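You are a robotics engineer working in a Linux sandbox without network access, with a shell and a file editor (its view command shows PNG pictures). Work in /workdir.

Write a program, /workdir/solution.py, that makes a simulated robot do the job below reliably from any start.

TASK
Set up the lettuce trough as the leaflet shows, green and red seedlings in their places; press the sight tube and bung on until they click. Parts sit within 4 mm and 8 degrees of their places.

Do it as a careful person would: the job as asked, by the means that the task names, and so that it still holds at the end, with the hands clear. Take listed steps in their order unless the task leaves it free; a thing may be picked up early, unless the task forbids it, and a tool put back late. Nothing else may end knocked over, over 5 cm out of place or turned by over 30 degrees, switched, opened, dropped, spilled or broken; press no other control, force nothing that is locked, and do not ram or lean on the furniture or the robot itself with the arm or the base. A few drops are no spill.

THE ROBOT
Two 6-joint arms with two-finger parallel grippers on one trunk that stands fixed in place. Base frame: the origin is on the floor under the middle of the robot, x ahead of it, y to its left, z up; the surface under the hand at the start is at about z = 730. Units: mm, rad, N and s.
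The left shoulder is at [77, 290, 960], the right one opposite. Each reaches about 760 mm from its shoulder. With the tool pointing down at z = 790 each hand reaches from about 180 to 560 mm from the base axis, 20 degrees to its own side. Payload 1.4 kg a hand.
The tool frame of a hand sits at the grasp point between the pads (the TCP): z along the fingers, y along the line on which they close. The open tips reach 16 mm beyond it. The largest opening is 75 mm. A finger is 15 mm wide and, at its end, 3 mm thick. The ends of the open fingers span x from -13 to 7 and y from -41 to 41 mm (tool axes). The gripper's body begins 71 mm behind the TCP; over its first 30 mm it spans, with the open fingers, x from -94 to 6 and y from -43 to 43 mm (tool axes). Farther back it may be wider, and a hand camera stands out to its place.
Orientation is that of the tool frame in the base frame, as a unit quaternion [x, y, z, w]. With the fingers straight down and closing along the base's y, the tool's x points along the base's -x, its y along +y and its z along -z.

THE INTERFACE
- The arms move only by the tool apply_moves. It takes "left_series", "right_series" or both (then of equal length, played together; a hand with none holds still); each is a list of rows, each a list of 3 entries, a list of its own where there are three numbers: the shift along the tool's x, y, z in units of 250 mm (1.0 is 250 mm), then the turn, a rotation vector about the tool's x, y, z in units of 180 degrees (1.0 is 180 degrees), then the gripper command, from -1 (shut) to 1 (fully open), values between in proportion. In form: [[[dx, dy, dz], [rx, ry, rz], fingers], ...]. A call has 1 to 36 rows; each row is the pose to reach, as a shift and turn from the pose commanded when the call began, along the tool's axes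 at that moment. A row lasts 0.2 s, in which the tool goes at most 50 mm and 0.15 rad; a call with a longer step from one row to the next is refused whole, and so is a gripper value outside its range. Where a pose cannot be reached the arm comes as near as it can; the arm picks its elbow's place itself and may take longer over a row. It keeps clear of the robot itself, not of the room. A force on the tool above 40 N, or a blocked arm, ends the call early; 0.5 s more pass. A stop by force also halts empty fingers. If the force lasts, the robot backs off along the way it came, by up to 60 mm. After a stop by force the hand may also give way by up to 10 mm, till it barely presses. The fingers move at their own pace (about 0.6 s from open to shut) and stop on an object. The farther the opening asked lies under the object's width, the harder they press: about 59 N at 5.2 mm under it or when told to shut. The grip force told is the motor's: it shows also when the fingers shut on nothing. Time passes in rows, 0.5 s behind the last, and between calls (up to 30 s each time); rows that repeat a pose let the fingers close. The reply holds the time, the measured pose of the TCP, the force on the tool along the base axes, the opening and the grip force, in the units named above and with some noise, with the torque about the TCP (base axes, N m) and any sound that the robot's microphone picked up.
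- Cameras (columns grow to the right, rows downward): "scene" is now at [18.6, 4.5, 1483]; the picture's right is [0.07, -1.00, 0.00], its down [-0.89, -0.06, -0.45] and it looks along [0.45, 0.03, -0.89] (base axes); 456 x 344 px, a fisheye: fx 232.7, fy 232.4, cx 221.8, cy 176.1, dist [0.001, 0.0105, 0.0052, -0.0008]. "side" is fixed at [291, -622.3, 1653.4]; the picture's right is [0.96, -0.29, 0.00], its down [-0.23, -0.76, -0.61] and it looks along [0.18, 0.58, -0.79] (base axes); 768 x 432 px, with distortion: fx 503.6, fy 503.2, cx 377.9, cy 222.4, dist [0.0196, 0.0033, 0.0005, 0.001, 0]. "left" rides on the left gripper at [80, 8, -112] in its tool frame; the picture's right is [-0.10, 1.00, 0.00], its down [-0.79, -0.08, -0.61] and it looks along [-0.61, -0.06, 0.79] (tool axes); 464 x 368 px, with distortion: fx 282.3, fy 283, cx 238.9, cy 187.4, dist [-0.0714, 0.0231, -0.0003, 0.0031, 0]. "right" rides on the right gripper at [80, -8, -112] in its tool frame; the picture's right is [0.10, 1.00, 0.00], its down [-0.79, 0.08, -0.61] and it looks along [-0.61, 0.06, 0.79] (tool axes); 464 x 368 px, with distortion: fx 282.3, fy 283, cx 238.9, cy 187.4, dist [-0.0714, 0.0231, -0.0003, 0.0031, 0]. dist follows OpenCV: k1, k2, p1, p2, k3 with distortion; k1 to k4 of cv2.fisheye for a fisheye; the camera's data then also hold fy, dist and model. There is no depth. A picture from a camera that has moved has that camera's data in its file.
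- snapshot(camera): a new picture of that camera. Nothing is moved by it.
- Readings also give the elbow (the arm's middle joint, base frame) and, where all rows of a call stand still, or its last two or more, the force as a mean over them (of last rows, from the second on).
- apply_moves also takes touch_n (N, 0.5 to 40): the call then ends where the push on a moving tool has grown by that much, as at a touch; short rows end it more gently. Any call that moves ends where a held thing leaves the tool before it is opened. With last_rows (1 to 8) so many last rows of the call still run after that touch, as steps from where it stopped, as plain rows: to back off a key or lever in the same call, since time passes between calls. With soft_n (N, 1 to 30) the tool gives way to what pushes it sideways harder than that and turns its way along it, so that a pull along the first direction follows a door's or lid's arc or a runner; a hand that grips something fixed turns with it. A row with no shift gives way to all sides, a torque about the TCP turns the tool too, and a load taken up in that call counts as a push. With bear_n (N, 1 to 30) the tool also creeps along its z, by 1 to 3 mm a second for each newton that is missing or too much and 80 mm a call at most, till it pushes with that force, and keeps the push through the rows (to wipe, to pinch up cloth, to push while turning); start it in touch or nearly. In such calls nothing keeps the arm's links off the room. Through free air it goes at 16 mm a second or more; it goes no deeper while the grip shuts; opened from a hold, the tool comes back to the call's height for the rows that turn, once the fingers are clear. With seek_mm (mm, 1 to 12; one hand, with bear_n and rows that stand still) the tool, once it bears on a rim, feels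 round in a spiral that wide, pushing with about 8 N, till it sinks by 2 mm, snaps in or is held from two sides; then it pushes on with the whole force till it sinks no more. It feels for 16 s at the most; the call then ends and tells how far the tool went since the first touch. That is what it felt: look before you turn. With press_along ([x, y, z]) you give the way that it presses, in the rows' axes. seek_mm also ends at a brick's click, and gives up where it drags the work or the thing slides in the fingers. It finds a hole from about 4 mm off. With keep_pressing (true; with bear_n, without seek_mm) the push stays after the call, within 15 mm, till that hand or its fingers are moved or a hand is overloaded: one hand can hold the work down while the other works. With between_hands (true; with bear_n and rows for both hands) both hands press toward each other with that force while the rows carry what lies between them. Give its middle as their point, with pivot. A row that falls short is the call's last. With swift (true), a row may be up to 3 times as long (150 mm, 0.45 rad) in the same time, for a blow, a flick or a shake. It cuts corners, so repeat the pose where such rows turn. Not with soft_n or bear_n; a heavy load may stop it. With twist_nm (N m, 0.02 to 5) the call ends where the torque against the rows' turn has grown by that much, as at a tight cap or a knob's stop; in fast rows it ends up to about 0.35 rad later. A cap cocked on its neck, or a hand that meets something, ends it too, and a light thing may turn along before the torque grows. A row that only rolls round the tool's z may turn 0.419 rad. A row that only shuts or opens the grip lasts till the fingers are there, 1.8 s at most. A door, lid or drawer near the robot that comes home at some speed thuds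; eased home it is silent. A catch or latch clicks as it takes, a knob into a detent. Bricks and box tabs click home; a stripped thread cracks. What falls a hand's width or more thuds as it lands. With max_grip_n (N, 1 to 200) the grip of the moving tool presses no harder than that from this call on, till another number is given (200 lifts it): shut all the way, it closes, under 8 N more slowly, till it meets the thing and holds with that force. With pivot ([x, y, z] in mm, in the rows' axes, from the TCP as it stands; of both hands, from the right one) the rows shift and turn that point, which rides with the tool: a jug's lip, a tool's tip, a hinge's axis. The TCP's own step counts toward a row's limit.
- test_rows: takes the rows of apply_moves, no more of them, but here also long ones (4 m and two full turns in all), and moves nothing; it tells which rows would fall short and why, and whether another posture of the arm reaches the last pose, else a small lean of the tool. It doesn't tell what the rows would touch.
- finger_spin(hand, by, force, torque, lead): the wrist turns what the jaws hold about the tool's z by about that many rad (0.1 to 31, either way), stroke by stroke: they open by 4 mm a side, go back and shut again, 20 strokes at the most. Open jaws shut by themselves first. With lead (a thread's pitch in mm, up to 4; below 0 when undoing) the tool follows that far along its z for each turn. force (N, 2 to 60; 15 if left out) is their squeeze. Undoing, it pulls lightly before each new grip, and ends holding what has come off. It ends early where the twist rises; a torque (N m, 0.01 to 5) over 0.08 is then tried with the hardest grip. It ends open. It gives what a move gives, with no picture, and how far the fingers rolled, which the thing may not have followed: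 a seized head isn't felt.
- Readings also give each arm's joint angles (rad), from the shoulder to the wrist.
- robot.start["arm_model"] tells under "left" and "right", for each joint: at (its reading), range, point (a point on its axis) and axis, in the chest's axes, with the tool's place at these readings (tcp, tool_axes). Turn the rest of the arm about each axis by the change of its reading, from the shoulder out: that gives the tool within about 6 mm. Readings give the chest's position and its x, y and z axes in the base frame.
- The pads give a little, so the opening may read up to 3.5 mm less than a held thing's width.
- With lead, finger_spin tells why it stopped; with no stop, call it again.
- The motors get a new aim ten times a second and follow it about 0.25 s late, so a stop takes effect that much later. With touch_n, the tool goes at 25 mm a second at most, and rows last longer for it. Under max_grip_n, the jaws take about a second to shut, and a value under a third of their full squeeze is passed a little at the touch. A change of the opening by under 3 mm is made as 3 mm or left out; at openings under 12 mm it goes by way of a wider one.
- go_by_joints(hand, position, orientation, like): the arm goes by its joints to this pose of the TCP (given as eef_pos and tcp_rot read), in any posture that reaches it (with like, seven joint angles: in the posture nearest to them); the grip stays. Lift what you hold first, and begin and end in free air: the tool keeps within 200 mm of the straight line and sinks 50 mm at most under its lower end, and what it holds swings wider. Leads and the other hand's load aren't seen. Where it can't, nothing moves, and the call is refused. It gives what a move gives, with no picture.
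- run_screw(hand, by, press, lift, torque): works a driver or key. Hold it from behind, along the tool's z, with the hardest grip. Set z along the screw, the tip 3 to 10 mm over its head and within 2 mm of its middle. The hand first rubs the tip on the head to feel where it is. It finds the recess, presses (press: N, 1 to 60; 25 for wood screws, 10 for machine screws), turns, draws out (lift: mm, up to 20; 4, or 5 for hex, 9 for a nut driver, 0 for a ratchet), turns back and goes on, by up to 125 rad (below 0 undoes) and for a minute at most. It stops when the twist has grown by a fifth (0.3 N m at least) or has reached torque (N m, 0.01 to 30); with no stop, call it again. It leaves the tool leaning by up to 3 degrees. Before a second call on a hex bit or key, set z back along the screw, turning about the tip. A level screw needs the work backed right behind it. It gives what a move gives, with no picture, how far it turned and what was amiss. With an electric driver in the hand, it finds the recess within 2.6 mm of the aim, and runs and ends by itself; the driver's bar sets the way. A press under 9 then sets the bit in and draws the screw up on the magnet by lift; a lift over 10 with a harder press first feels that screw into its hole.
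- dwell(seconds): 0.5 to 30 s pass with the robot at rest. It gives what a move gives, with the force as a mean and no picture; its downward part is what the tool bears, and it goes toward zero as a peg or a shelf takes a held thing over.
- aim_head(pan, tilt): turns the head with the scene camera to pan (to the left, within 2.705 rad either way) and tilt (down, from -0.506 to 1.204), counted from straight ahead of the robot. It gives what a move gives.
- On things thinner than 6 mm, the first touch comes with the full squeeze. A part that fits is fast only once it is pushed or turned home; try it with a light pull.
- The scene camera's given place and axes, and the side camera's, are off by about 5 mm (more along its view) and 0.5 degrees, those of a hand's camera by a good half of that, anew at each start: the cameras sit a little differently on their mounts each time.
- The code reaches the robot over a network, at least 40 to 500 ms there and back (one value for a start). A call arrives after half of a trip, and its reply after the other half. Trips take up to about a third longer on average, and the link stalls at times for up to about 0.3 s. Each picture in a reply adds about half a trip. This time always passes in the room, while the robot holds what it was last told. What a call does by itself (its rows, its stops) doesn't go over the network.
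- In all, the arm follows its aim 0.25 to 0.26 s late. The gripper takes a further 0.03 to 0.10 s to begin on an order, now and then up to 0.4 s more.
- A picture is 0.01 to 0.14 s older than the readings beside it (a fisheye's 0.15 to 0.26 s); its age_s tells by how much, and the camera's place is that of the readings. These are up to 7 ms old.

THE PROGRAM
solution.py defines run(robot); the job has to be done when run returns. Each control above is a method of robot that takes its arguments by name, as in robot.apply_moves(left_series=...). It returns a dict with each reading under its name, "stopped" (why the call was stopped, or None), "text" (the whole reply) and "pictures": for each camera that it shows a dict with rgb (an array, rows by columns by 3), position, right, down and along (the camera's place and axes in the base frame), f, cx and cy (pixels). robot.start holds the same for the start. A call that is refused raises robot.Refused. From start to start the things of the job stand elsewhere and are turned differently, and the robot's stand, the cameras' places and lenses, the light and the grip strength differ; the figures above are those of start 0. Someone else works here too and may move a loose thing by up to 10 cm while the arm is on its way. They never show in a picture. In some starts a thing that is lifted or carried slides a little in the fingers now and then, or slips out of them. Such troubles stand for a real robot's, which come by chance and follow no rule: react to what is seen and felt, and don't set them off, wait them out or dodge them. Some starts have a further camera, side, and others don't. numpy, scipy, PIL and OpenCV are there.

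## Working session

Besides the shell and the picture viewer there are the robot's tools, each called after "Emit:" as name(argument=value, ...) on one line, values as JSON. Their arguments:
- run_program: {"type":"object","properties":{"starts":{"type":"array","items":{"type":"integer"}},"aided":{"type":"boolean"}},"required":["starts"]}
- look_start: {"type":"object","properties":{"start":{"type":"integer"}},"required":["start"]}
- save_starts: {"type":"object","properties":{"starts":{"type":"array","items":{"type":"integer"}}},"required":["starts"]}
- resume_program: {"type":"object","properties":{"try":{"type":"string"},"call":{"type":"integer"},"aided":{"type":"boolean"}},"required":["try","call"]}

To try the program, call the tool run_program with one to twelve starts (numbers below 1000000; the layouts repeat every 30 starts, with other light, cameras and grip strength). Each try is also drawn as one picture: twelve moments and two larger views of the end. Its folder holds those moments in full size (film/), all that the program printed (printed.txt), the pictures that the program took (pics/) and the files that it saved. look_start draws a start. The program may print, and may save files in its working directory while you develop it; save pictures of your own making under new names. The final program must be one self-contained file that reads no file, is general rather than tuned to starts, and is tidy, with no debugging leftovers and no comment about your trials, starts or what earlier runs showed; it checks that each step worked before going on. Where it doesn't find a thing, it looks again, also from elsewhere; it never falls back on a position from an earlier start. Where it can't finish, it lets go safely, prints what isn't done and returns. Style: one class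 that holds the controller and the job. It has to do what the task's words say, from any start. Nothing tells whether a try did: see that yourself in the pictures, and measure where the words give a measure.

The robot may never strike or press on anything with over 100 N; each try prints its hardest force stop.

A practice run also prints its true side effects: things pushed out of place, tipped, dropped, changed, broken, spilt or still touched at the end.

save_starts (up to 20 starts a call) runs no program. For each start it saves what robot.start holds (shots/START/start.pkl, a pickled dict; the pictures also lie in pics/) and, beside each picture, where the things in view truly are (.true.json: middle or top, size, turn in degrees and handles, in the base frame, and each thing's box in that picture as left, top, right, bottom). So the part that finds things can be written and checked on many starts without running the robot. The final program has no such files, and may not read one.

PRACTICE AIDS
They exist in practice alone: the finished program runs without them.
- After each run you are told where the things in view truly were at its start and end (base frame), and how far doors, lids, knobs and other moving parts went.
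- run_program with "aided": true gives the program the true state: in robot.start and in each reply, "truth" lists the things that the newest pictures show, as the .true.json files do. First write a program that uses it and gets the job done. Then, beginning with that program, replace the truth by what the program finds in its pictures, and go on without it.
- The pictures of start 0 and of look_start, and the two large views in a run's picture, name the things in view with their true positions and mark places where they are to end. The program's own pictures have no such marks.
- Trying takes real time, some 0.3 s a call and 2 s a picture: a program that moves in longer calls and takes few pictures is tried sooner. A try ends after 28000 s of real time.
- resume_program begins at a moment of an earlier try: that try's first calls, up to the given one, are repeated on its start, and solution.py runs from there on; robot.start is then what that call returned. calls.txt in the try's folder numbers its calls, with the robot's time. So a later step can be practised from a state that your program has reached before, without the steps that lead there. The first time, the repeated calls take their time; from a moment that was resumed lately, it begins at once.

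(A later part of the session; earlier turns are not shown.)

```bash
cd /workdir; cat dev/src/00_head.py dev/src/10_geom.py dev/src/20_filter.py
```

```text
"""Sets up the lettuce trough: float, lid, net cups, seedlings, bung and sight tube.

One Kalman filter holds the places of all things together with the errors of both arms and of the
cameras. Every picture corrects it by matching the outlines of the parts. Units: mm, rad, N.
"""
from contextlib import suppress
from types import SimpleNamespace as Record

import cv2
import numpy as np
from scipy.spatial import ConvexHull
from scipy.spatial.transform import Rotation

# The robot. Lists run over the six joints that turn, from the shoulder to the wrist.
TABLE_HEIGHT = 730.0
JOINTS = [0, 1, 3, 4, 5, 6]
STIFFNESS = np.array([80.0, 80.0, 80.0, 10.0, 10.0, 10.0]) * 1000   # N mm per rad
FRICTION = np.array([7.5, 24.0, 15.0, 15.0, 12.0, 11.0]) / 1000     # first guess of a moving joint's lag
RUN_UP = np.array([8.0, 16.0, 14.0, 16.0, 12.0, 12.0]) / 1000       # shortest stroke that ends cleanly
MID_POSTURE = np.array([0.0, 0.8, 1.3, 0.5, 1.57, 0.0])
STRAIGHTEST_ELBOW, EASY_ELBOW = 0.55, 1.1
TURNS = np.radians([0, 12, -12, 24, -24, 36, -36, 50, -50])   # of a hand, away from its arm's line
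SIDE_TILTS = np.radians([44, 48, 38, -32, -28, -36, -24, 30, 20, 10, 0, -10, -17])   # of a hand that takes a lying part
SEARCH_POINTS = [(590, 270), (470, 300), (420, 420), (510, 100), (300, 270), (300, 80)]   # on either side, they cover a hand's reach
WIDEST = 75.0
FINGERTIP, PAD = np.array([6.0, 0.0, 15.0]), np.array([0.0, 0.0, 10.0])
# Cuts through a finger: z, x of its far edge and its thickness. Its near edge is at x = 7.
FINGER = np.array([[15, -3.5, 2.8], [5, -13, 4.5], [-13, -25, 7.3], [-38, -42, 18], [-54, -44, 25], [-64, -44, 25]])
# The fingers' outlines as the right hand's camera sees them, y counted from the pad.
FINGER_OUTLINES = {
    1: [[7.4, 24.3, -63.5], [6.2, 25.5, -54.6], [6.8, 7.4, -12.9], [6.6, 2.8, 14.1], [6.2, 0.2, 14.5],
        [-3.4, 0, 14], [-12.9, 0, 5], [-28.2, 0, -17.1], [-42.3, 0, -38.5]],
    -1: [[-38.1, 0, -36], [-27.7, 0, -17.4], [-13.9, 0, 5.2], [-3.5, 0, 14.8], [6.4, 0, 14.4],
         [6.4, -2.6, 14.2], [7.1, -7.1, -13.5], [7, -22.2, -49.6], [7, -22.9, -54.4], [5.9, -23.7, -71]]}

# The kit. The frame of a part lies in the middle of its foot; trough and lid have the fittings at -y.
MAT_THICKNESS = 9.0
RIM_HEIGHT, LID_SEAT, FLOOR_HEIGHT, RING_HEIGHT = 66.5, 61.5, 4.0, 14.5
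PLATE_BOTTOM, PLATE_TOP, SPIGOT_TOP = 6.0, 10.0, 17.0
CUP_SHOULDER, CUP_FLOOR, CUP_TOP = 33.0, 2.0, 44.0
BUNG_SHOULDER, TUBE_SEAT = 7.5, 11.0
CUP_HOLES = [(x, y) for x in (44.0, -44.0) for y in (108.0, 30.0, -48.0)]
FILL_HOLE, SPIGOT = (-30.0, -118.0), (30.0, -118.0)
PLANTING = ["red", "green", "red", "green", "red", "green"]   # the leaflet's view from above, as CUP_HOLES
# Taking: the fingertips hover, then go to the height bite, give or take play; there the part has that width.
# The grip is a force; without one the part is soft and only just pinched.
# Placing: with its foot at entry above the seat, and within tolerance of its axis, a part meets its opening.
# It is let go at release above the seat, or at most drop higher. Fallen over, its axis leans by lying.
FIELDS = "count height radius weight hover bite play width grip entry tolerance release drop lying".split()
PARTS = {kind: Record(**dict(zip(FIELDS, values))) for kind, values in {
    "float": (1, 88, 13, 0.1, 45, 62, 7, 6, 40, 10.5, 2.0, 0, 6, 1.57),
    "lid": (1, 33, 82, 2.6, 62, 15, 6, 70, 200, 27, 2.0, 0, 2, None),
    "cup": (6, 44, 25, 0.1, 35, 29, 4.5, 50, 10, 33, 3.5, 7, 7, 1.35),
    "seedling": (6, 77, 16, 0.1, 58, 34, 4, 32, None, 42, 3.5, 15, 6, 1.5),
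    "bung": (1, 20, 18, 0.1, 35, 11, 2, 36, 200, 7.5, 1.8, 0, 4.5, None),
    "tube": (1, 45, 13, 0.1, 40, 22, 6, 25, 45, 7, 1.8, 0, 4.5, 1.57)}.items()}
SMALL_PARTS = ("seedling", "cup", "bung", "float", "tube")
PRESSES = [(6, 12), (17,), (21,), (25, 29, 33, 33)]   # N, row by row; each group is followed by listening

# Colours as (brightness, red - green, blue - green) of log values, relative to the mat.
WHITE, BLACK, SOIL = (0.35, 0.16, -0.05), (-1.2, 0.09, 0.02), (-1.15, 0.38, -0.31)
ORANGE, BLUE, SCARLET = (-0.15, 0.58, -0.9), (-0.18, -0.28, 0.5), (-0.64, 1.0, -0.08)
SLATE = (-0.55, 0.02, 0.12)
LEAVES = {"red": (-1.2, 0.7, -0.08), "green": (-0.9, -0.22, -0.8)}
# Mixes of red, green and blue in which a part stands out from what lies behind it.
LIGHTER, DARKER = (0.34, 0.33, 0.33), (-0.34, -0.33, -0.33)
REDDER, BLUER, YELLOWER = (1.0, -0.5, -0.5), (-0.7, -0.3, 1.0), (0.7, 0.0, -0.7)
BROWNER, GREYER, COOLER = (0.2, -0.5, -0.7), (-0.5, -0.7, 0.2), (-1.5, 0.6, 0.9)


def rot(vector):
    return cv2.Rodrigues(np.asarray(vector, float))[0]


def rotvec(matrix):
    return Rotation.from_matrix(matrix).as_rotvec()


def pose(position=(0, 0, 0), axes=np.eye(3)):
    place = np.eye(4)
    place[:3, :3], place[:3, 3] = axes, position
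    return place


def nudge(step):
    return pose(step[:3], rot(step[3:]))


def inverse(place):
    return pose(-place[:3, :3].T @ place[:3, 3], place[:3, :3].T)


def carry(place, points):
    return np.asarray(points) @ place[:3, :3].T + place[:3, 3]


def raised(place, height):
    return pose([0, 0, height]) @ place


def between(start, end, share):
    turn = rotvec(start[:3, :3].T @ end[:3, :3])
    return pose(start[:3, 3] + share * (end[:3, 3] - start[:3, 3]), start[:3, :3] @ rot(share * turn))


def apart(start, end):
    """Distance and angle between two poses."""
    return np.linalg.norm(end[:3, 3] - start[:3, 3]), np.linalg.norm(rotvec(start[:3, :3].T @ end[:3, :3]))


def lean(place):
    return np.arccos(np.clip(place[2, 2], -1, 1))


def heading(place):
    return np.arctan2(-place[0, 1], place[1, 1])


def hand_axes(yaw, tilt):
    """Tool axes with a level closing line and the fingers leaning ahead by tilt."""
    return rot([0, 0, yaw]) @ rot([0, -tilt, 0]) @ np.diag([-1.0, 1.0, -1.0])


def twists(place):
    """Turns a small step in a frame's own axes into a motion (v, w) that moves a point X by v + w x X."""
    axes = place[:3, :3]
    return np.block([[axes, np.cross(place[:3, 3], axes.T).T], [np.zeros((3, 3)), axes]])


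def unit(vectors):
    return vectors / (np.linalg.norm(vectors, axis=-1, keepdims=True) + 1e-12)


def forward(arm, joints):
    """The tool's pose at these joint angles, with a point on each joint's axis and that axis."""
    link, points, axes = np.eye(4), [], []
    for point, axis, angle in zip(arm.points, arm.axes, joints - arm.at):
        points.append(carry(link, point))
        axes.append(link[:3, :3] @ axis)
        turn = rot(axis * angle)
        link = link @ pose(point - turn @ point, turn)
    return link @ arm.home, np.array(points), np.array(axes)


def backward(arm, goal, joints):
    """Joint angles near the given ones that put the tool at goal, and by how far they miss it."""
    for _ in range(30):
        tool, points, axes = forward(arm, joints)
        error = np.r_[goal[:3, 3] - tool[:3, 3], 200 * rotvec(goal[:3, :3] @ tool[:3, :3].T)]
        if np.abs(error).max() < 0.02:
            break
        slope = np.c_[np.cross(axes, tool[:3, 3] - points), 200 * axes].T
        step = np.linalg.solve(slope.T @ slope + 20 * np.eye(6), slope.T @ error)
        joints = np.clip(joints + step * min(1, 0.3 / np.abs(step).max()), arm.lowest, arm.highest)
    return joints, np.linalg.norm(error)


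def weight_torques(arm, joints):
    """Rough torque of the arm's own weight on each joint, in N m."""
    tool, points, axes = forward(arm, joints)
    middles = np.vstack([points[0], (points[1:4] + points[2:5]) / 2, points[5], points[5] + 50 * tool[:3, 2]])
    weights = np.outer([0, 1.5, 1.0, 0.45, 0.4, 0.6], [0, 0, -9.81e-3])
    return np.array([axes[j] @ np.cross(middles[j:] - points[j], weights[j:]).sum(0) for j in range(6)])


def circle(radius, z, centre=(0, 0), corners=24):
    angles = np.arange(corners) * 2 * np.pi / corners
    radius *= 1 + (np.pi / corners) ** 2 / 3
    return np.c_[centre[0] + radius * np.cos(angles), centre[1] + radius * np.sin(angles), np.full(corners, z)]


def lathe(*profile, centre=(0, 0), corners=24):
    return np.vstack([circle(radius, z, centre, corners) for radius, z in profile])


def lattice(xs, ys, zs):
    return np.array([[x, y, z] for x in xs for y in ys for z in zs], float)


def rectangle(x, y, z):
    return np.array([[x, y, z], [x, -y, z], [-x, -y, z], [-x, y, z]], float)


def solid(points, cue=None, colour=None, hollow=False):
    """A convex piece. With a cue its outline is looked for; a hollow one neither hides nor blocks."""
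    hull = ConvexHull(points)
    faces, corner = np.nonzero(hull.neighbors > np.arange(len(hull.simplices))[:, None])
    centre = points.mean(0)
    return Record(points=points, cue=cue, colour=colour, hollow=hollow, centre=centre, faces=hull.equations,
                  radius=np.linalg.norm(points - centre, axis=1).max(),
                  planes=np.unique(hull.equations.round(3), axis=0),
                  sides=np.c_[faces, hull.neighbors[faces, corner]],
                  starts=points[hull.simplices[faces, (corner + 1) % 3]],
                  ends=points[hull.simplices[faces, (corner + 2) % 3]])


def outside(piece, points):
    """How far points lie outside a solid."""
    return (points @ piece.planes[:, :3].T + piece.planes[:, 3]).max(1)


def rim(points, cue, wall=0.0, wall_weight=0.3):
    """A level edge that runs with the material on its right, above a wall of that height."""
    return Record(starts=points, ends=np.roll(points, -1, 0), cue=cue, wall=wall, wall_weight=wall_weight)


def shape(solids=(), rims=(), lines=(), slack=0.25, dark=False):
    """Slack is how far the real outline may lie from this one. Dark shapes show no edge against each other."""
    return Record(solids=solids, rims=rims, lines=lines, slack=slack, dark=dark)


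def kit_shapes():
    plate = PLATE_TOP - PLATE_BOTTOM
    holes = [circle(22.3, PLATE_TOP, hole) for hole in CUP_HOLES] + [circle(14, PLATE_TOP, FILL_HOLE)]
    tub = np.vstack([rectangle(x - inset, y - inset, z) for x, y in ((79.5, 144.5), (74.5, 149.5))
                     for inset, z in ((2.5, 0), (0, 2.5), (0, RIM_HEIGHT))])
    walls = [lattice((k * 77, k * 80), (-146, 146), (0, RIM_HEIGHT)) for k in (-1, 1)]
    walls += [lattice((-76, 76), (k * 147, k * 150), (0, RIM_HEIGHT)) for k in (-1, 1)]
    return {
        "mat": shape([solid(lattice((-169.5, 169.5), (-429, 429), (-MAT_THICKNESS, 0)), hollow=True)],
                     [rim(rectangle(169.5, 429, 0), COOLER, 2, 0.3)], slack=1.0),
        "trough": shape([solid(tub, GREYER, SLATE, hollow=True), *map(solid, walls),
                         solid(lathe((18, FLOOR_HEIGHT), (18, RING_HEIGHT), centre=SPIGOT), LIGHTER, hollow=True)],
                        [rim(circle(14, RING_HEIGHT, SPIGOT), LIGHTER, 0, 0)], slack=0.35),
        "lid": shape([solid(lattice((-82, 82), (-152, 152), (PLATE_BOTTOM, PLATE_TOP))),
                      solid(lattice((-5, 5), (-35, 35), (PLATE_TOP, 33))),
                      solid(lathe((9, PLATE_TOP), (9, SPIGOT_TOP), centre=SPIGOT, corners=12))],
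                     [rim(edge, LIGHTER, plate) for edge in holes + [rectangle(82, 152, PLATE_TOP)]]
                     + [rim(circle(5.6, SPIGOT_TOP, SPIGOT), LIGHTER, 0, 0.5)]),
        "float": shape([solid(lathe((11.9, 0), (12.9, 1), (12.9, 29), (10.9, 31)), LIGHTER, WHITE),
                        solid(lathe((2.9, 31), (2.9, 83.5), (0.8, 87.5), corners=12), REDDER, SCARLET)]),
        "cup": shape([solid(lathe((25.1, CUP_SHOULDER), (25.1, CUP_TOP - 1), (24.1, CUP_TOP)), DARKER, BLACK),
                      solid(lathe((16.8, 0), (21, CUP_SHOULDER)), DARKER, BLACK)], dark=True),
        "seedling": shape([solid(lathe((12.4, 0), (13.2, 1.5), (16, 42), (16, 48), (13, 51)), BROWNER, SOIL),
                           solid(lathe((5, 52), (15, 59), (15, 68), (5, 77), corners=8))], slack=0.4, dark=True),
        "planted": shape([solid(lathe((13.3, 0), (16, 47.5))),
                          solid(lathe((5, 49), (17, 58), (17, 70), (5, 79), corners=8))], dark=True),
        "bung": shape([solid(lathe((18.1, BUNG_SHOULDER), (18.1, 18), (16.1, 20)), YELLOWER, ORANGE),
                       solid(lathe((13, 0), (13, BUNG_SHOULDER)))]),
        "tube": shape([solid(lathe((12, 40), (12, 43), (10.2, 45)), BLUER, BLUE),
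                       solid(lathe((12.2, 0), (12.2, 5)), BLUER), solid(lathe((11.4, 5), (11.4, 40)))]),
    }


def resting(form, spot, yaw, pitch):
    """The pose of a part that rests on a level surface, with the middle of its first piece over a spot."""
    axes = rot([0, 0, yaw]) @ rot([0, pitch, 0])
    lowest = min((piece.points @ axes[2]).min() for piece in form.solids)
    return pose(spot - np.r_[(axes @ form.solids[0].centre)[:2], lowest], axes)


def finger_points(sign):
    return np.array([[x, sign * y, z] for z, far, thick in FINGER for x in (7, far) for y in (0, thick)])


def hand_cloud(opening):
    """Balls (x, y, z, radius) over a hand's surface; the fingertips, which work close to things, count less."""
    balls = []
    for z in (15, 5, -5, -15, -27, -40, -54):
        far, thick = (np.interp(-z, -FINGER[:, 0], FINGER[:, k]) for k in (1, 2))
        sides = [sign * (opening / 2 + y) for sign in (1, -1) for y in (0, thick)]
        balls += [[*point, -6 if z > 0 else 0] for point in lattice(np.linspace(7, far, 3), sides, [z])]
    balls += [[*point, 0] for point in lattice((7, -25, -60, -94), np.linspace(-62, 62, 9), (-64, -82, -100))]
    balls += [[-44, 0, z, 40] for z in (-120, -160, -200)] + [[x, 0, -119, 9] for x in range(0, 80, 12)]
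    return np.array(balls + [[86, y, -120, 17] for y in (-7, 7)], float)


def outline(form, eye, gap):
    """Points on a shape's outline as seen from eye, about gap (rad) apart, or None if it shows none."""
    pieces = [(line[:-1], line[1:], DARKER, 1.0, -1) for line in form.lines]
    for index, piece in enumerate(form.solids):
        if piece.cue is not None:
            front = piece.faces @ np.r_[eye, 1] > 0
            border = front[piece.sides[:, 0]] != front[piece.sides[:, 1]]
            starts, ends = piece.starts[border], piece.ends[border]
            flip = (np.cross(starts - eye, ends - eye) @ (piece.centre - eye) < 0)[:, None]
            pieces.append((np.where(flip, ends, starts), np.where(flip, starts, ends), piece.cue, 1.0, index))
    for edge in form.rims:
        if eye[2] > edge.starts[0, 2] + 5:
            outward = unit(np.cross([0, 0, 1], edge.ends - edge.starts))
            walled = (outward * unit(eye - edge.starts)).sum(1) > 0.1
            # Close by, the foot of the wall shows as an edge of its own; from afar it blurs with the top.
            close = edge.wall > 0.8 * gap * np.linalg.norm(eye - edge.starts, axis=1).min()
            drop = [0, 0, edge.wall if close else edge.wall / 2]
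            pieces.append((edge.starts[~walled], edge.ends[~walled], edge.cue, 1.0, -1))
            pieces.append((edge.starts[walled] - drop, edge.ends[walled] - drop, edge.cue, edge.wall_weight, -1))
    columns = []
    for starts, ends, cue, weight, index in pieces:
        if len(starts) and weight:
            lengths = np.linalg.norm(unit(starts - eye) - unit(ends - eye), axis=1) + 1e-9
            count = max(4, int(lengths.sum() / gap))
            along = np.interp((np.arange(count) + 0.5) / count * lengths.sum(), np.r_[0, lengths.cumsum()],
                              np.arange(len(lengths) + 1))
            k = along.astype(int)
            columns.append((starts[k] + (along - k)[:, None] * (ends - starts)[k], unit(ends - starts)[k],
                            np.tile(cue, (count, 1)), np.full(count, weight), np.full(count, index)))
    if not columns:
        return None
    return Record(**dict(zip(("points", "tangents", "cues", "weights", "pieces"), map(np.concatenate, zip(*columns)))))


def subset(edges, keep):
    return Record(**{name: column[keep] for name, column in vars(edges).items()})


def crossed(piece, eye, points, grow, beyond):
    """Which rays from the eye enter a solid, grown by a margin, before they are that far beyond their point."""
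    lengths = np.linalg.norm(points - eye, axis=1)
    rays = (points - eye) / lengths[:, None]
    offset = piece.centre - eye
    hit = offset @ offset - (rays @ offset) ** 2 < (piece.radius + grow) ** 2
    if hit.any():
        slopes = rays[hit] @ piece.planes[:, :3].T
        steps = (grow - piece.planes @ np.r_[eye, 1]) / np.where(slopes == 0, 1e-12, slopes)
        enter, leave = np.where(slopes < 0, steps, 0).max(1), np.where(slopes >= 0, steps, 1e9).min(1)
        hit[hit] = (enter < leave) & (enter < lengths[hit] + beyond)
    return hit


def project(picture, points):
    """Pixels of points given in the camera's axes."""
    depth = np.maximum(points[..., 2], 1.0)
    x, y, d = points[..., 0] / depth, points[..., 1] / depth, picture["dist"]
    r2 = x * x + y * y
    if picture["model"] == "fisheye":
        radius = np.sqrt(r2) + 1e-12
        angle = np.arctan(radius)
        scale = angle * np.polyval([*d[::-1], 1], angle ** 2) / radius
        u, v = x * scale, y * scale
    else:
        scale = 1 + r2 * (d[0] + r2 * (d[1] + r2 * d[4]))
        u = x * scale + 2 * d[2] * x * y + d[3] * (r2 + 2 * x * x)
        v = y * scale + d[2] * (r2 + 2 * y * y) + 2 * d[3] * x * y
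    return np.stack([picture["f"] * u + picture["cx"], picture["fy"] * v + picture["cy"]], -1)


def framed(picture, points, border=4):
    pixels = project(picture, points)
    size = np.array(picture["rgb"].shape[1::-1])
    inside = ((pixels > border) & (pixels < size - 1 - border)).all(-1)
    return inside & (points[..., 2] > 25) & (np.hypot(points[..., 0], points[..., 1]) < 1.5 * points[..., 2])


def given_pose(picture):
    axes = np.array([picture["right"], picture["down"], picture["along"]]).T
    return pose(picture["position"], Rotation.from_matrix(axes).as_matrix())


def sample(image, pixels):
    grid = np.atleast_2d(pixels[..., 0]).astype(np.float32), np.atleast_2d(pixels[..., 1]).astype(np.float32)
    return cv2.remap(image, *grid, cv2.INTER_LINEAR, borderMode=cv2.BORDER_REPLICATE).reshape(*pixels.shape[:-1], -1)


def tone(logs):
    return np.stack([logs.mean(-1), logs[..., 0] - logs[..., 1], logs[..., 2] - logs[..., 1]], -1)


def likeness(tones, colour):
    spread = np.array([0.3, 0.12, 0.15]) + 0.3 * np.abs(colour)
    return np.exp(-0.5 * (((tones - colour) / spread) ** 2).sum(-1))


def contrast(view, pixels, normals, cues, half=1.5):
    """How well the picture shows an edge at these pixels, from -0.3 to 1."""
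    step = sample(view.logs, pixels - half * normals) - sample(view.logs, pixels + half * normals)
    return np.clip((step * cues).sum(-1) / 0.25, -0.3, 1)


def find_edges(view, pixels, normals, cues, reach):
    """The offset of the best edge along each normal, within its reach, and that edge's strength."""
    steps = np.arange(-reach.max() - 1.5, reach.max() + 1.6, 0.5)
    line = pixels[:, None] + steps[:, None] * normals[:, None]
    across = (normals[:, ::-1] * [-1, 1])[:, None]
    profile = sum(sample(view.image, line + k * across) for k in (-1, 0, 1)) / 3
    value = (profile * cues[:, None]).sum(2)
    slope = (value[:, :-4] - value[:, 4:] + value[:, 1:-3] - value[:, 3:-1]) / 2
    strength, steps = slope / (profile.mean(2)[:, 2:-2] + 20), steps[2:-2]
    score = (np.minimum(strength, 0.25) + 0.3 * strength) * np.exp(-0.5 * (steps / reach[:, None]) ** 2)
    peak = (slope[:, 1:-1] >= slope[:, :-2]) & (slope[:, 1:-1] > slope[:, 2:]) & (abs(steps[1:-1]) <= reach[:, None])
    best, rows = np.where(peak, score[:, 1:-1], -1).argmax(1) + 1, np.arange(len(pixels))
    before, top, after = (slope[rows, best + k] for k in (-1, 0, 1))
    offset = steps[best] + 0.5 * np.clip(0.5 * (before - after) / np.minimum(before - 2 * top + after, -1e-6), -1, 1)
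    return offset, np.where(peak[rows, best - 1], strength[rows, best], 0)


class TroughJob:
    """Estimates where everything is, moves the arms and does the job."""

    def __init__(self, robot):
        self.robot = robot
        self.reading = robot.start
        self.state, self.spread = np.zeros(0), np.zeros((0, 0))
        self.shapes = kit_shapes()
        self.table = self.new_body(None, pose([0, 0, TABLE_HEIGHT]), [0, 0, 12, 0, 0, 0])
        self.head = self.new_body(None, np.eye(4), [6, 6, 8, 0.016, 0.012, 0.012], name="scene", mat_tone=None)
        self.left, self.right = self.new_arm("left", 1), self.new_arm("right", -1)
        self.things = [self.new_thing(kind) for kind in ("trough", "mat")]
        self.things += [self.new_thing(kind) for kind, part in PARTS.items() for _ in range(part.count)]
        self.trough, self.mat, self.lid = (self.all_of(kind)[0] for kind in ("trough", "mat", "lid"))
        self.seats = self.leaflet_steps()
        self.snapped, self.glance = False, 0.45

    def leaflet_steps(self):
        def seat(kind, parent, spot, colour=None):
            return Record(kind=kind, parent=parent, spot=np.array(spot), colour=colour, thing=None, tries=0)
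        cup_foot = PLATE_TOP - CUP_SHOULDER
        planting = sorted(zip(CUP_HOLES, PLANTING), key=lambda pair: -pair[0][0] - pair[0][1])
        return [seat("float", self.trough, (*SPIGOT, FLOOR_HEIGHT)), seat("lid", self.trough, (0, 0, LID_SEAT)),
                *[seat("cup", self.lid, (*hole, cup_foot)) for hole in CUP_HOLES[2::-1] + CUP_HOLES[:2:-1]],
                *[seat("seedling", self.lid, (*hole, cup_foot + CUP_FLOOR), colour) for hole, colour in planting],
                seat("bung", self.lid, (*FILL_HOLE, PLATE_TOP - BUNG_SHOULDER)),
                seat("tube", self.lid, (*SPIGOT, TUBE_SEAT))]

    # ---- The filter: unknowns, and the frames that depend on them

    def allot(self, sigmas):
        slots = np.arange(len(sigmas)) + len(self.state)
        self.state = np.r_[self.state, np.zeros(len(sigmas))]
        self.spread = np.pad(self.spread, (0, len(sigmas)))
        self.spread[slots, slots] = np.square(sigmas)
        return slots

    def new_body(self, parent, base, sigmas, **more):
        """A frame that lies near base in its parent's frame."""
        return Record(key=object(), parent=parent, base=base, slots=self.allot(sigmas), side=None, **more)

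    def new_thing(self, kind):
        return self.new_body(self.table, np.eye(4), [0] * 6, kind=kind, form=self.shapes[kind], lost=True,
                             seen=False, sought=False, seated=False, votes=dict.fromkeys(LEAVES, 0.0))

    def known(self):
        """The things that aren't lost and don't ride on a lost trough."""
        return [thing for thing in self.things if not thing.lost and not (thing.seated and self.trough.lost)]

    def all_of(self, kind):
        return [thing for thing in self.things if thing.kind == kind]

    def lose(self, thing):
        thing.form, thing.lost, thing.sought, thing.seated = self.shapes[thing.kind], True, False, False

    def fallen(self, thing):
        return lean(self.place(thing)) > 0.3

    def new_arm(self, side, sign):
        start, model = self.robot.start, self.robot.start["arm_model"][side]
        chest = pose(start["chest position"], Rotation.from_matrix(np.transpose(start["chest axes"])).as_matrix())
        limits, at = np.array(model["range"])[JOINTS], np.array(model["at"])[JOINTS]
        home = chest @ pose(model["tcp"], Rotation.from_matrix(np.transpose(model["tool_axes"])).as_matrix())
        arm = Record(
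            side=side, sign=sign, at=at, lowest=limits[:, 0], highest=limits[:, 1], home=home,
            points=carry(chest, np.array(model["point"])[JOINTS]),
            axes=unit(np.array(model["axis"])[JOINTS] @ chest[:3, :3].T),
            joints=at, joints_seen=at, way=np.zeros(6), command=home, opening=WIDEST, held=None, hold=None, origin=None,
            width=WIDEST, squeeze=0.0, sighted=False, lag=np.array([-FRICTION, FRICTION]), strokes=np.zeros((2, 6)),
            # Per joint: zero, scale, give under weight, backlash, and what changes with every move.
            joint_errors=np.array([self.allot(np.broadcast_to(sigmas, 6)) for sigmas in (
                0.035, 0.015, [0.003, 0.003, 0.005, 0.01, 0.01, 0.01], 0.003, 0.002)]),
            foot_errors=self.allot([6, 6, 6, 0.01, 0.01, 0.01]), tool_errors=self.allot([2, 2, 2, 0.01, 0.01, 0.01]))
        arm.camera = self.new_body(arm, inverse(home) @ given_pose(start["pictures"][side]),
                                   [3.5, 3.5, 6, 0.004, 0.004, 0.004], name=side, mat_tone=None)
        arm.fingers = [self.new_body(arm, np.eye(4), [0] * 6, kind="finger", sign=k, form=shape(
            [solid(finger_points(k))], lines=[(np.array(FINGER_OUTLINES[-k * sign]) * [1, -sign, 1])[::sign]],
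            dark=True))
            for k in (1, -1)]
        arm.palm = self.new_body(arm, np.eye(4), [0] * 6, kind="palm",
                                 form=shape([solid(lattice((-94, 7), (-62, 62), (-130, -63)))]))
        return arm

    def joint_terms(self, arm, joints, way):
        """What each joint error is multiplied by."""
        return np.array([np.ones(6), joints - MID_POSTURE, weight_torques(arm, joints), way, np.ones(6)])

    def foot(self, arm):
        return pose(arm.points[0]) @ nudge(self.state[arm.foot_errors]) @ pose(-arm.points[0])

    def frame(self, body):
        """The true pose of a body or a hand, and the motion that each unknown gives it."""
        motions = np.zeros((6, len(self.state)))
        if body is None:
            return np.eye(4), motions
        if body.side:
            terms = self.joint_terms(body, body.joints, body.way)
            tool, points, axes = forward(body, body.joints + (terms * self.state[body.joint_errors]).sum(0))
            place = self.foot(body) @ tool @ nudge(self.state[body.tool_errors])
            motions[:, body.joint_errors] = np.c_[np.cross(points, axes), axes].T[:, None] * terms
            motions[:, body.foot_errors] = twists(pose(body.points[0]))
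            motions[:, body.tool_errors] = twists(place)
            return place, motions
        place, motions = self.frame(body.parent)
        place = place @ body.base @ nudge(self.state[body.slots])
        motions[:, body.slots] = twists(place)
        return place, motions

    def place(self, body):
        return self.frame(body)[0]

    def loosen(self, body, sigmas, pivot=np.eye(4)):
        """Adds doubt about a body's place, along and about the axes of a pivot given in its own frame."""
        modes = twists(pivot) * sigmas
        self.spread[np.ix_(body.slots, body.slots)] += modes @ modes.T

    def assume(self, body, parent, place, sigmas, pivot=np.eye(4)):
        """Forgets where a body was and takes it to be near this place, riding on parent."""
        body.parent, body.base = parent, inverse(self.place(parent)) @ place
        self.state[body.slots] = 0
        self.spread[body.slots] = self.spread[:, body.slots] = 0
        self.loosen(body, sigmas, pivot)

    def let_drift(self, arm):
        """The part of an arm's error that no term explains changes as the arm moves."""
        kept = np.exp(-np.linalg.norm(arm.joints - arm.joints_seen) / 0.3)
        slots, arm.joints_seen = arm.joint_errors[-1], arm.joints
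        self.state[slots] *= kept
        self.spread[slots] *= kept
        self.spread[:, slots] *= kept
        self.spread[slots, slots] += (1 - kept ** 2) * np.square([0.002, 0.003, 0.003, 0.004, 0.004, 0.004]) + 0.0007 ** 2
        self.spread[arm.tool_errors, arm.tool_errors] += np.square([0.2, 0.2, 0.2, 0.0003, 0.0003, 0.0003])
```

```bash
cd /workdir; cat dev/src/30_vision.py dev/src/35_look.py
```

```text
    # ---- Seeing

    def take(self, camera):
        picture = self.robot.snapshot(camera=camera.name)["pictures"][camera.name]
        if camera.parent:
            arm = camera.parent
            arm.joints = backward(arm, given_pose(picture) @ inverse(camera.base), arm.joints)[0]
        else:
            camera.base = given_pose(picture)
        for arm in (self.left, self.right):
            self.let_drift(arm)
            for finger in arm.fingers:
                finger.base = pose([0, finger.sign * arm.width / 2, 0])
        image = picture["rgb"].astype(np.float32)
        return Record(camera=camera, picture=picture, image=image, logs=np.log(cv2.GaussianBlur(image, (0, 0), 0.6) + 8))

    def screens(self, view):
        """All that can hide something: bodies with their inverse poses, and balls that cover the arms."""
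        bodies, balls = self.known(), []
        for arm in (self.left, self.right):
            bodies += [*arm.fingers, arm.palm]
            if arm is not view.camera.parent:
                tool, joints = self.place(arm), forward(arm, arm.joints)[1]
                chain = np.vstack([joints[1:], carry(tool, [-44, 0, -90])])
                balls += [[*point, 62] for a, b in zip(chain, chain[1:]) for point in np.linspace(a, b, 6)]
                balls += [[*carry(tool, [x, 0, -120]), 26] for x in (10, 35, 60, 88)]
        return [(body, inverse(self.place(body))) for body in bodies], np.array(balls)

    def in_sight(self, view, points, screens, spared=(), support=None, dark=False):
        camera = self.place(view.camera)
        eye, (bodies, balls) = camera[:3, 3], screens
        seen = framed(view.picture, carry(inverse(camera), points))
        rays, offsets = unit(points - eye), balls[:, :3] - eye
        along = rays @ offsets.T
        seen &= ~(((offsets ** 2).sum(1) - along ** 2 < balls[:, 3] ** 2) & (along > 0)
                  & (along < np.linalg.norm(points - eye, axis=1)[:, None])).any(1)
        for body, into in bodies:
            if body not in spared and seen.any():
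                origin, targets = carry(into, eye), carry(into, points[seen])
                covered = np.zeros(len(targets), bool)
                for piece in body.form.solids:
                    if not piece.hollow:
                        grow = 1 + np.linalg.norm(piece.centre - origin) / view.picture["f"]
                        beyond = 500 if dark and body.form.dark else -1 - grow
                        covered |= crossed(piece, origin, targets, grow * (body is not support), beyond)
                seen[seen] = ~covered
        return seen

    def own_edges(self, view, form, place, gap):
        """The outline of a shape, without what its own pieces hide or back."""
        eye = carry(inverse(place), self.place(view.camera)[:3, 3])
        edges = outline(form, eye, gap / view.picture["f"])
        if edges is None or form.lines:
            return edges
        keep = np.ones(len(edges.points), bool)
        for index, piece in enumerate(form.solids):
            if not piece.hollow:
                others = edges.pieces != index
                backs = piece.cue is not None or not form.rims
                keep[others] &= ~crossed(piece, eye, edges.points[others], -0.3, 100 if backs else -9)
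        return subset(edges, keep)

    def visible_edges(self, view, bodies):
        screens, found = self.screens(view), []
        for body in bodies:
            place = self.place(body)
            edges = self.own_edges(view, body.form, place, 2.5 if view.camera is self.head else 4.5)
            if edges is not None:
                spared = [*body.parent.fingers, body.parent.palm] if body.kind == "finger" else [body]
                points = carry(place, edges.points)
                edges = subset(edges, self.in_sight(view, points, screens, spared, body.parent, body.form.dark))
            if edges is not None and len(edges.points) >= 4:
                found.append((body, edges))
        return found

    def draw(self, view, place, edges):
        """Where edge points fall in the picture, and the outward normals there."""
        into = inverse(self.place(view.camera)) @ place
        pixels = project(view.picture, carry(into, edges.points))
        along = unit(project(view.picture, carry(into, edges.points + 0.1 * edges.tangents)) - pixels)
        return pixels, along[:, ::-1] * [1, -1]

    def linearise(self, view, found):
        """For each body: its edges' pixels and normals, how they move with it, and how it moves with the unknowns."""
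        camera, camera_motions = self.frame(view.camera)
        into, parts = inverse(camera), []
        for body, edges in found:
            place, motions = self.frame(body)
            points = carry(place, edges.points)
            centre, local = points.mean(0), carry(into, points)
            pixels = project(view.picture, local)
            along = unit(project(view.picture, local + 0.1 * edges.tangents @ (into @ place)[:3, :3].T) - pixels)
            shifts = np.stack([project(view.picture, local + 0.01 * axis) - pixels for axis in camera[:3, :3]], -1) * 100
            slopes = np.concatenate([shifts, np.cross((points - centre)[:, None], shifts)], -1)
            parts.append(Record(body=body, edges=edges, pixels=pixels, normals=along[:, ::-1] * [1, -1], slopes=slopes,
                                motions=twists(pose(-centre)) @ (motions - camera_motions)))
        return parts

    def rough_guesses(self, view, found):
        """Searches the three ways in which the picture is least certain; gives the best few states."""
        parts = self.linearise(view, found)
        values, vectors = np.linalg.eigh(self.spread)
        root = vectors * np.sqrt(np.maximum(values, 0))
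        columns = [np.concatenate(column) for column in zip(*[
            (part.pixels, part.normals, part.edges.cues, part.edges.weights, part.slopes @ (part.motions @ root))
            for part in parts])]
        pixels, normals, cues, weights, flow = (column[::1 + len(column) // 250] for column in columns)
        _, sizes, ways = np.linalg.svd(flow.reshape(-1, len(root)) / np.sqrt(len(pixels)), full_matrices=False)
        if sizes[0] < 1.5:
            return [self.state.copy()]
        stride = max(1.5, np.cbrt(np.prod(6 * sizes[:3]) / 12000))
        grid = lattice(*[np.arange(-int(3 * size / stride), int(3 * size / stride) + 1) * stride / size for size in sizes[:3]])
        flow = flow @ ways[:3].T
        scores = np.concatenate([
            contrast(view, pixels + np.einsum("nij,hj->hni", flow, block), normals, cues, max(2, stride)) @ weights
            for block in np.array_split(grid, 1 + len(grid) // 2000)]) / weights.sum() - 0.008 * (grid ** 2).sum(1)
        guesses = []
        while len(guesses) < 3 and scores.max() > -1:
            best = grid[scores.argmax()]
            scores[np.linalg.norm((grid - best) * sizes[:3], axis=1) < 2.5 * stride] = -1
            guesses.append(self.state + root @ (best @ ways[:3]))
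        return guesses

    def refine(self, view, bodies, prior):
        """Iterated Kalman update from the present state; gives the new spread and each body's part in it."""
        spread, parts = self.spread, []
        for number, limit in enumerate((7, 5, 3, 2, 2)):
            if number in (0, 2):
                found = self.visible_edges(view, bodies)
            parts = self.linearise(view, found)
            if not parts:
                break
            motions = np.vstack([part.motions for part in parts])
            reach_out = self.spread @ motions.T
            doubt = motions @ reach_out
            moved = (motions @ (self.state - prior)).reshape(-1, 6)
            for k, part in enumerate(parts):
                part.rows = np.einsum("ni,nij->nj", part.normals, part.slopes)
                sigma = np.sqrt(abs(((part.rows @ doubt[6 * k:6 * k + 6, 6 * k:6 * k + 6]) * part.rows).sum(1)))
                part.reach = np.clip(1.5 + 3 * sigma, 2, limit)
                part.misses, strength = find_edges(view, part.pixels, part.normals, part.edges.cues, part.reach)
                part.trust = np.clip(strength / 0.1, 0, 1) * (strength > 0.03)
                part.wanted = part.misses + part.rows @ moved[k]
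            for sharpness in (1.0, 0.5, 0.35, 0.3):
                knowledge, pull = np.zeros_like(doubt), np.zeros(len(doubt))
                for k, part in enumerate(parts):
                    weights = part.trust * part.edges.weights / (1 + (part.misses / part.reach / sharpness) ** 2) ** 2
                    weights = weights / (0.25 * part.reach) ** 2
                    # The true outline may be shifted a little, and blur makes it look wider or narrower.
                    rows = np.c_[part.rows, np.ones(len(weights))]
                    square, slack = rows.T @ (rows * weights[:, None]), part.body.form.slack
                    easing = np.linalg.inv(np.eye(7) + square * np.square([slack] * 3 + [0.002] * 3 + [0.3]))
                    knowledge[6 * k:6 * k + 6, 6 * k:6 * k + 6] = (easing @ square)[:6, :6]
                    pull[6 * k:6 * k + 6] = (easing @ rows.T @ (weights * part.wanted))[:6]
                gain = reach_out @ np.linalg.inv(np.eye(len(doubt)) + knowledge @ doubt)
                self.state = prior + gain @ pull
                for part in parts:
                    part.misses = part.wanted - part.rows @ (part.motions @ (self.state - prior))
            spread = self.spread - gain @ knowledge @ reach_out.T
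        for part in parts:
            part.matched = (part.trust > 0) & (abs(part.misses) < 1.3)
            part.match = np.average(part.matched, weights=part.edges.weights)
        return (spread + spread.T) / 2, parts

    def align(self, view, bodies):
        """Corrects the filter by the outlines of these bodies, and gives each one's part in that."""
        found, prior, best = self.visible_edges(view, bodies), self.state.copy(), None
        if not found:
            return []
        for guess in self.rough_guesses(view, found):
            self.state = guess
            spread, parts = self.refine(view, bodies, prior)
            match = np.concatenate([part.matched for part in parts] + [[0]]).mean()
            if best is None or match > best[0] + 0.03:
                best = match, self.state, spread, parts
            if match > 0.7:
                break
        _, self.state, self.spread, parts = best
        return parts

    def tones(self, view, points):
        """The colours at these points, relative to the mat's."""
        pixels = project(view.picture, carry(inverse(self.place(view.camera)), points))
        return tone(sample(view.logs, pixels)) - view.camera.mat_tone

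    def learn_light(self, view):
        if self.mat.lost or self.trough.lost:
            return
        points = carry(self.place(self.mat), lattice(np.linspace(-155, 155, 14), np.linspace(-415, 415, 34), [0]))
        points = points[(abs(carry(inverse(self.place(self.trough)), points)[:, :2]) > [85, 155]).any(1)]
        points = points[self.in_sight(view, points, self.screens(view))]
        if len(points) >= (4 if view.camera.mat_tone is None else 25):
            view.camera.mat_tone = np.zeros(3)
            view.camera.mat_tone = np.median(self.tones(view, points), axis=0)

    def colour_match(self, view, form, edges, place, shifts=np.zeros((1, 3))):
        """For each shift and edge point, how well the colour inside that point fits; nan where it has none."""
        fits = np.full((len(shifts), len(edges.points)), np.nan)
        for index, piece in enumerate(form.solids):
            mine = edges.pieces == index
            if piece.colour is not None and mine.any() and view.camera.mat_tone is not None:
                inner = carry(place, edges.points[mine] + 0.5 * (piece.centre - edges.points[mine]))
                fits[:, mine] = likeness(self.tones(view, inner + shifts[:, None]), piece.colour)
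        return fits

    def sweep(self, view, kind, starts, half, stride):
        """Slides a shape's outline over a square about each (score, place); gives the same, rated and best first."""
        form, screens, results = self.shapes[kind], self.screens(view), []
        steps = np.arange(-half, half + 0.1, stride)
        shifts, into = lattice(steps, steps, [0]), inverse(self.place(view.camera))
        for earlier, place in starts:
            edges = self.own_edges(view, form, place, 2.0 if not form.rims else 8.0)
            seen = np.zeros(1) if edges is None else self.in_sight(view, carry(place, edges.points), screens)
            if seen.mean() < 0.35 or not (form.rims or seen[edges.pieces == 0].any()):
                continue
            edges = subset(edges, seen)
            pixels = project(view.picture, carry(into, carry(place, edges.points) + shifts[:, None]))
            scores = contrast(view, pixels, self.draw(view, place, edges)[1], edges.cues) @ edges.weights
            scores *= seen.mean() ** 0.25 / edges.weights.sum()
            fits = self.colour_match(view, form, edges, place, shifts)
            if not np.isnan(fits).all():
                scores *= np.sqrt(np.nanmean(fits, axis=1))
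            results.append((earlier * scores.max(), pose(shifts[scores.argmax()]) @ place))
        return sorted(results, key=lambda result: -result[0])

    def family(self, thing):
        """The thing and all that rides on it."""
        riders = [other for other in self.things if other.parent is thing and not other.lost]
        return [thing] + [member for rider in riders for member in self.family(rider)]

    def evidence(self, parts, thing):
        """How many edge points of a thing and its riders were looked for, and the share that was found."""
        parts = [part for part in parts if part.body in self.family(thing)]
        count = sum(len(part.matched) for part in parts)
        return count, sum(part.match * len(part.matched) for part in parts) / max(count, 1)

    def unsettle(self, thing):
        """Adds doubt about a thing's place, in the ways in which it is free to move."""
        if thing.parent.side:
            self.loosen(thing, [3, 0.5, 3, 0.02, 0.15, 0.03], inverse(thing.base))
        elif self.fallen(thing):
            pitch = lean(self.place(thing))
            flat = thing.parent is self.table and abs(pitch - (PARTS[thing.kind].lying or 0)) < 0.08
            self.loosen(thing, [5, 5, 1 if flat else 2, 0, 0.02 if flat else 0.15, 0.12], pose(axes=rot([0, -pitch, 0])))
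        elif thing.parent is self.table:
            self.loosen(thing, [6, 6, 0, 0, 0, 0.03 if thing.form.rims else 0])
        else:
            self.loosen(thing, [3, 3, 3, 0.02, 0.02, 0.02])

    def refit(self, view, thing, needed):
        """Looks for a thing near where it should be; keeps the result only if that share of its outline fits."""
        saved = self.state.copy(), self.spread.copy()
        self.unsettle(thing)
        parts = self.align(view, self.family(thing))
        count, match = self.evidence(parts, thing)
        if count < 8 or match < needed:
            self.state, self.spread = saved
            return False
        view.parts = [part for part in view.parts if part.body not in self.family(thing)] + parts
        return True

    def sight_fingers(self, view):
        """Finds out how a hand's camera sits on its mount, from the outlines of both open fingers."""
        arm, saved = view.camera.parent, (self.state.copy(), self.spread.copy())
        matches = [part.match for part in self.align(view, arm.fingers)]
        arm.sighted = sum(matches) > 1.5 and min(matches) > 0.6
        if not arm.sighted:
            self.state, self.spread = saved

    def look(self, camera):
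        """Takes a picture and corrects all estimates; a thing that it shows to be gone is marked as lost."""
        view, arm = self.take(camera), camera.parent
        bodies = self.known()
        if arm and not arm.sighted and not arm.held:
            self.sight_fingers(view)
        if arm and arm.sighted and arm.width > 70:
            bodies += arm.fingers
        saved = self.state.copy(), self.spread.copy()
        view.parts = self.align(view, bodies)
        self.learn_light(view)
        doubtful = [part for part in view.parts if part.body.kind not in ("mat", "finger") and self.doubts(view, part.body)]
        if doubtful:
            self.state, self.spread = saved
            aside = [member for part in doubtful for member in self.family(part.body)]
            view.parts = [part for part in view.parts if part.body in aside]
            view.parts += self.align(view, [body for body in bodies if body not in aside])
        for part in doubtful:
            thing = part.body
            count, match = self.evidence(view.parts, thing)
            if not thing.seated and self.doubts(view, thing) and not self.refit(view, thing, max(match + 0.15, 0.6)):
                fits = np.nan_to_num(self.colour_match(view, thing.form, part.edges, self.place(thing))[0])
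                if np.mean(part.matched | (fits > 0.4)) < 0.4 and match < 0.35 and count >= (60 if thing.form.rims else 20):
                    self.lose(thing)
        for part in view.parts:
            if part.body.kind == "seedling" and part.match > 0.7:
                self.read_leaves(view, part.body)
        return view

    def doubts(self, view, thing):
        count, match = self.evidence(view.parts, thing)
        return count >= 10 and match < 0.55

    def leaf_colours(self, view, seedling):
        """How well each colour fits where a seedling's leaves should be; nothing if they are out of sight."""
        points = carry(self.place(seedling), lattice((-5, 0, 5), (-5, 0, 5), (56, 61, 66)))
        points = points[self.in_sight(view, points, self.screens(view), [seedling])]
        if len(points) < 12 or view.camera.mat_tone is None:
            return {}
        return {colour: likeness(self.tones(view, points), leaf).mean() for colour, leaf in LEAVES.items()}

    def read_leaves(self, view, seedling):
        for colour, fit in self.leaf_colours(view, seedling).items():
            seedling.votes[colour] += fit

    def support(self, point):
        """What a part would rest on at this point, and the point on top of that."""
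        for body, height in ((self.lid, PLATE_TOP), (self.trough, FLOOR_HEIGHT), (self.mat, 0)):
            place, size = self.place(body), body.form.solids[0].points.max(0)
            if not body.lost and (abs(carry(inverse(place), point)) < size)[:2].all():
                return self.table if body is self.mat else body, np.r_[point[:2], place[2, 3] + height]
        return self.table, np.r_[point[:2], self.place(self.table)[2, 3] - MAT_THICKNESS]

    def tinted(self, view, kind, cells):
        """The cells in which something unknown has this kind's colour."""
        steps, screens = np.arange(-20, 21, 4), self.screens(view)
        patch, found = lattice(steps, steps, [PARTS[kind].radius]), []
        for cell in cells:
            points = cell + patch[likeness(self.tones(view, cell + patch), self.shapes[kind].solids[0].colour) > 0.4]
            if len(points) >= 4 and self.in_sight(view, points, screens).sum() >= 4:
                found.append(cell)
        return found

    def spot_large(self, view):
        """Searches the head's picture for mat, trough and lid where they are lost."""
        for thing in (self.mat, self.trough, self.lid):
            if thing.lost:
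                starts = [(1, self.place(self.table) @ pose(point, rot([0, 0, angle])))
                          for point in lattice((330, 450, 570, 690), (-120, 0, 120), [0])
                          for angle in np.radians(np.arange(-30, 31, 3))]
                for score, place in self.sweep(view, thing.kind, starts, 60, 5)[:3]:
                    if thing.lost and score > 0.45:
                        self.adopt(view, thing, self.table, raised(place, self.place(self.table)[2, 3] - place[2, 3]))
        self.learn_light(view)

    def guess_parts(self, view, kind):
        """Where a picture may show a loose part. Only a hand's camera shows enough to tell a fallen one."""
        close, form, into = view.camera is not self.head, self.shapes[kind], inverse(self.place(view.camera))
        cells = [point for body, point in map(self.support, lattice(range(200, 780, 40), range(-560, 580, 40), [0]))
                 if (close or body is self.table) and framed(view.picture, carry(into, point + [0, 0, 20]), -10)]
        starts = [(1, resting(form, cell, 0, 0)) for cell in cells]
        if close and PARTS[kind].lying and view.camera.mat_tone is not None:
            starts += [(odds, resting(form, cell, yaw, share * PARTS[kind].lying))
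                       for cell in self.tinted(view, kind, cells) for yaw in np.radians(np.arange(0, 360, 15))
                       for share, odds in ((1, 1), (0.75, 0.85), (0.5, 0.85), (0.3, 0.8))]
        return [(score, place) for score, place in self.sweep(view, kind, starts, 21, 2)[:100]
                if score > 0.4 and self.is_free(kind, place)]

    def is_free(self, kind, place):
        core = np.array([[*self.shapes[kind].solids[0].centre, PARTS[kind].radius - 5]])
        return self.clearance(self.obstacles(self.mat), core, place) > 0

    def adopt_parts(self, view, kind, guesses, needed):
        """Gives each guess with that score, if it holds up, to the lost part that was last seen nearest to it."""
        for score, place in guesses[:30]:
            missing = [thing for thing in self.all_of(kind) if thing.lost]
            if missing and score > needed and self.is_free(kind, place):
                form = self.shapes[kind]
                body, spot = self.support(carry(place, form.solids[0].centre))
                self.adopt(view, min(missing, key=lambda thing: apart(self.place(thing), place)[0]),
                           body, resting(form, spot, heading(place), lean(place)))

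    def adopt(self, view, thing, support, place):
        """Takes a lost thing to rest at this place if its outline bears that out."""
        before = thing.parent, self.place(thing)
        self.assume(thing, support, place, [0] * 6)
        thing.lost, thing.votes = False, dict.fromkeys(LEAVES, 0.0)
        leafless = thing.kind == "seedling" and self.fallen(thing) and \
            max(self.leaf_colours(view, thing).values(), default=1) < 0.1
        if leafless or not self.refit(view, thing, 0.7):
            self.assume(thing, *before, [0] * 6)
            thing.lost = True
        elif thing.kind == "seedling":
            self.read_leaves(view, thing)
        thing.seen |= not thing.lost
        return not thing.lost
```

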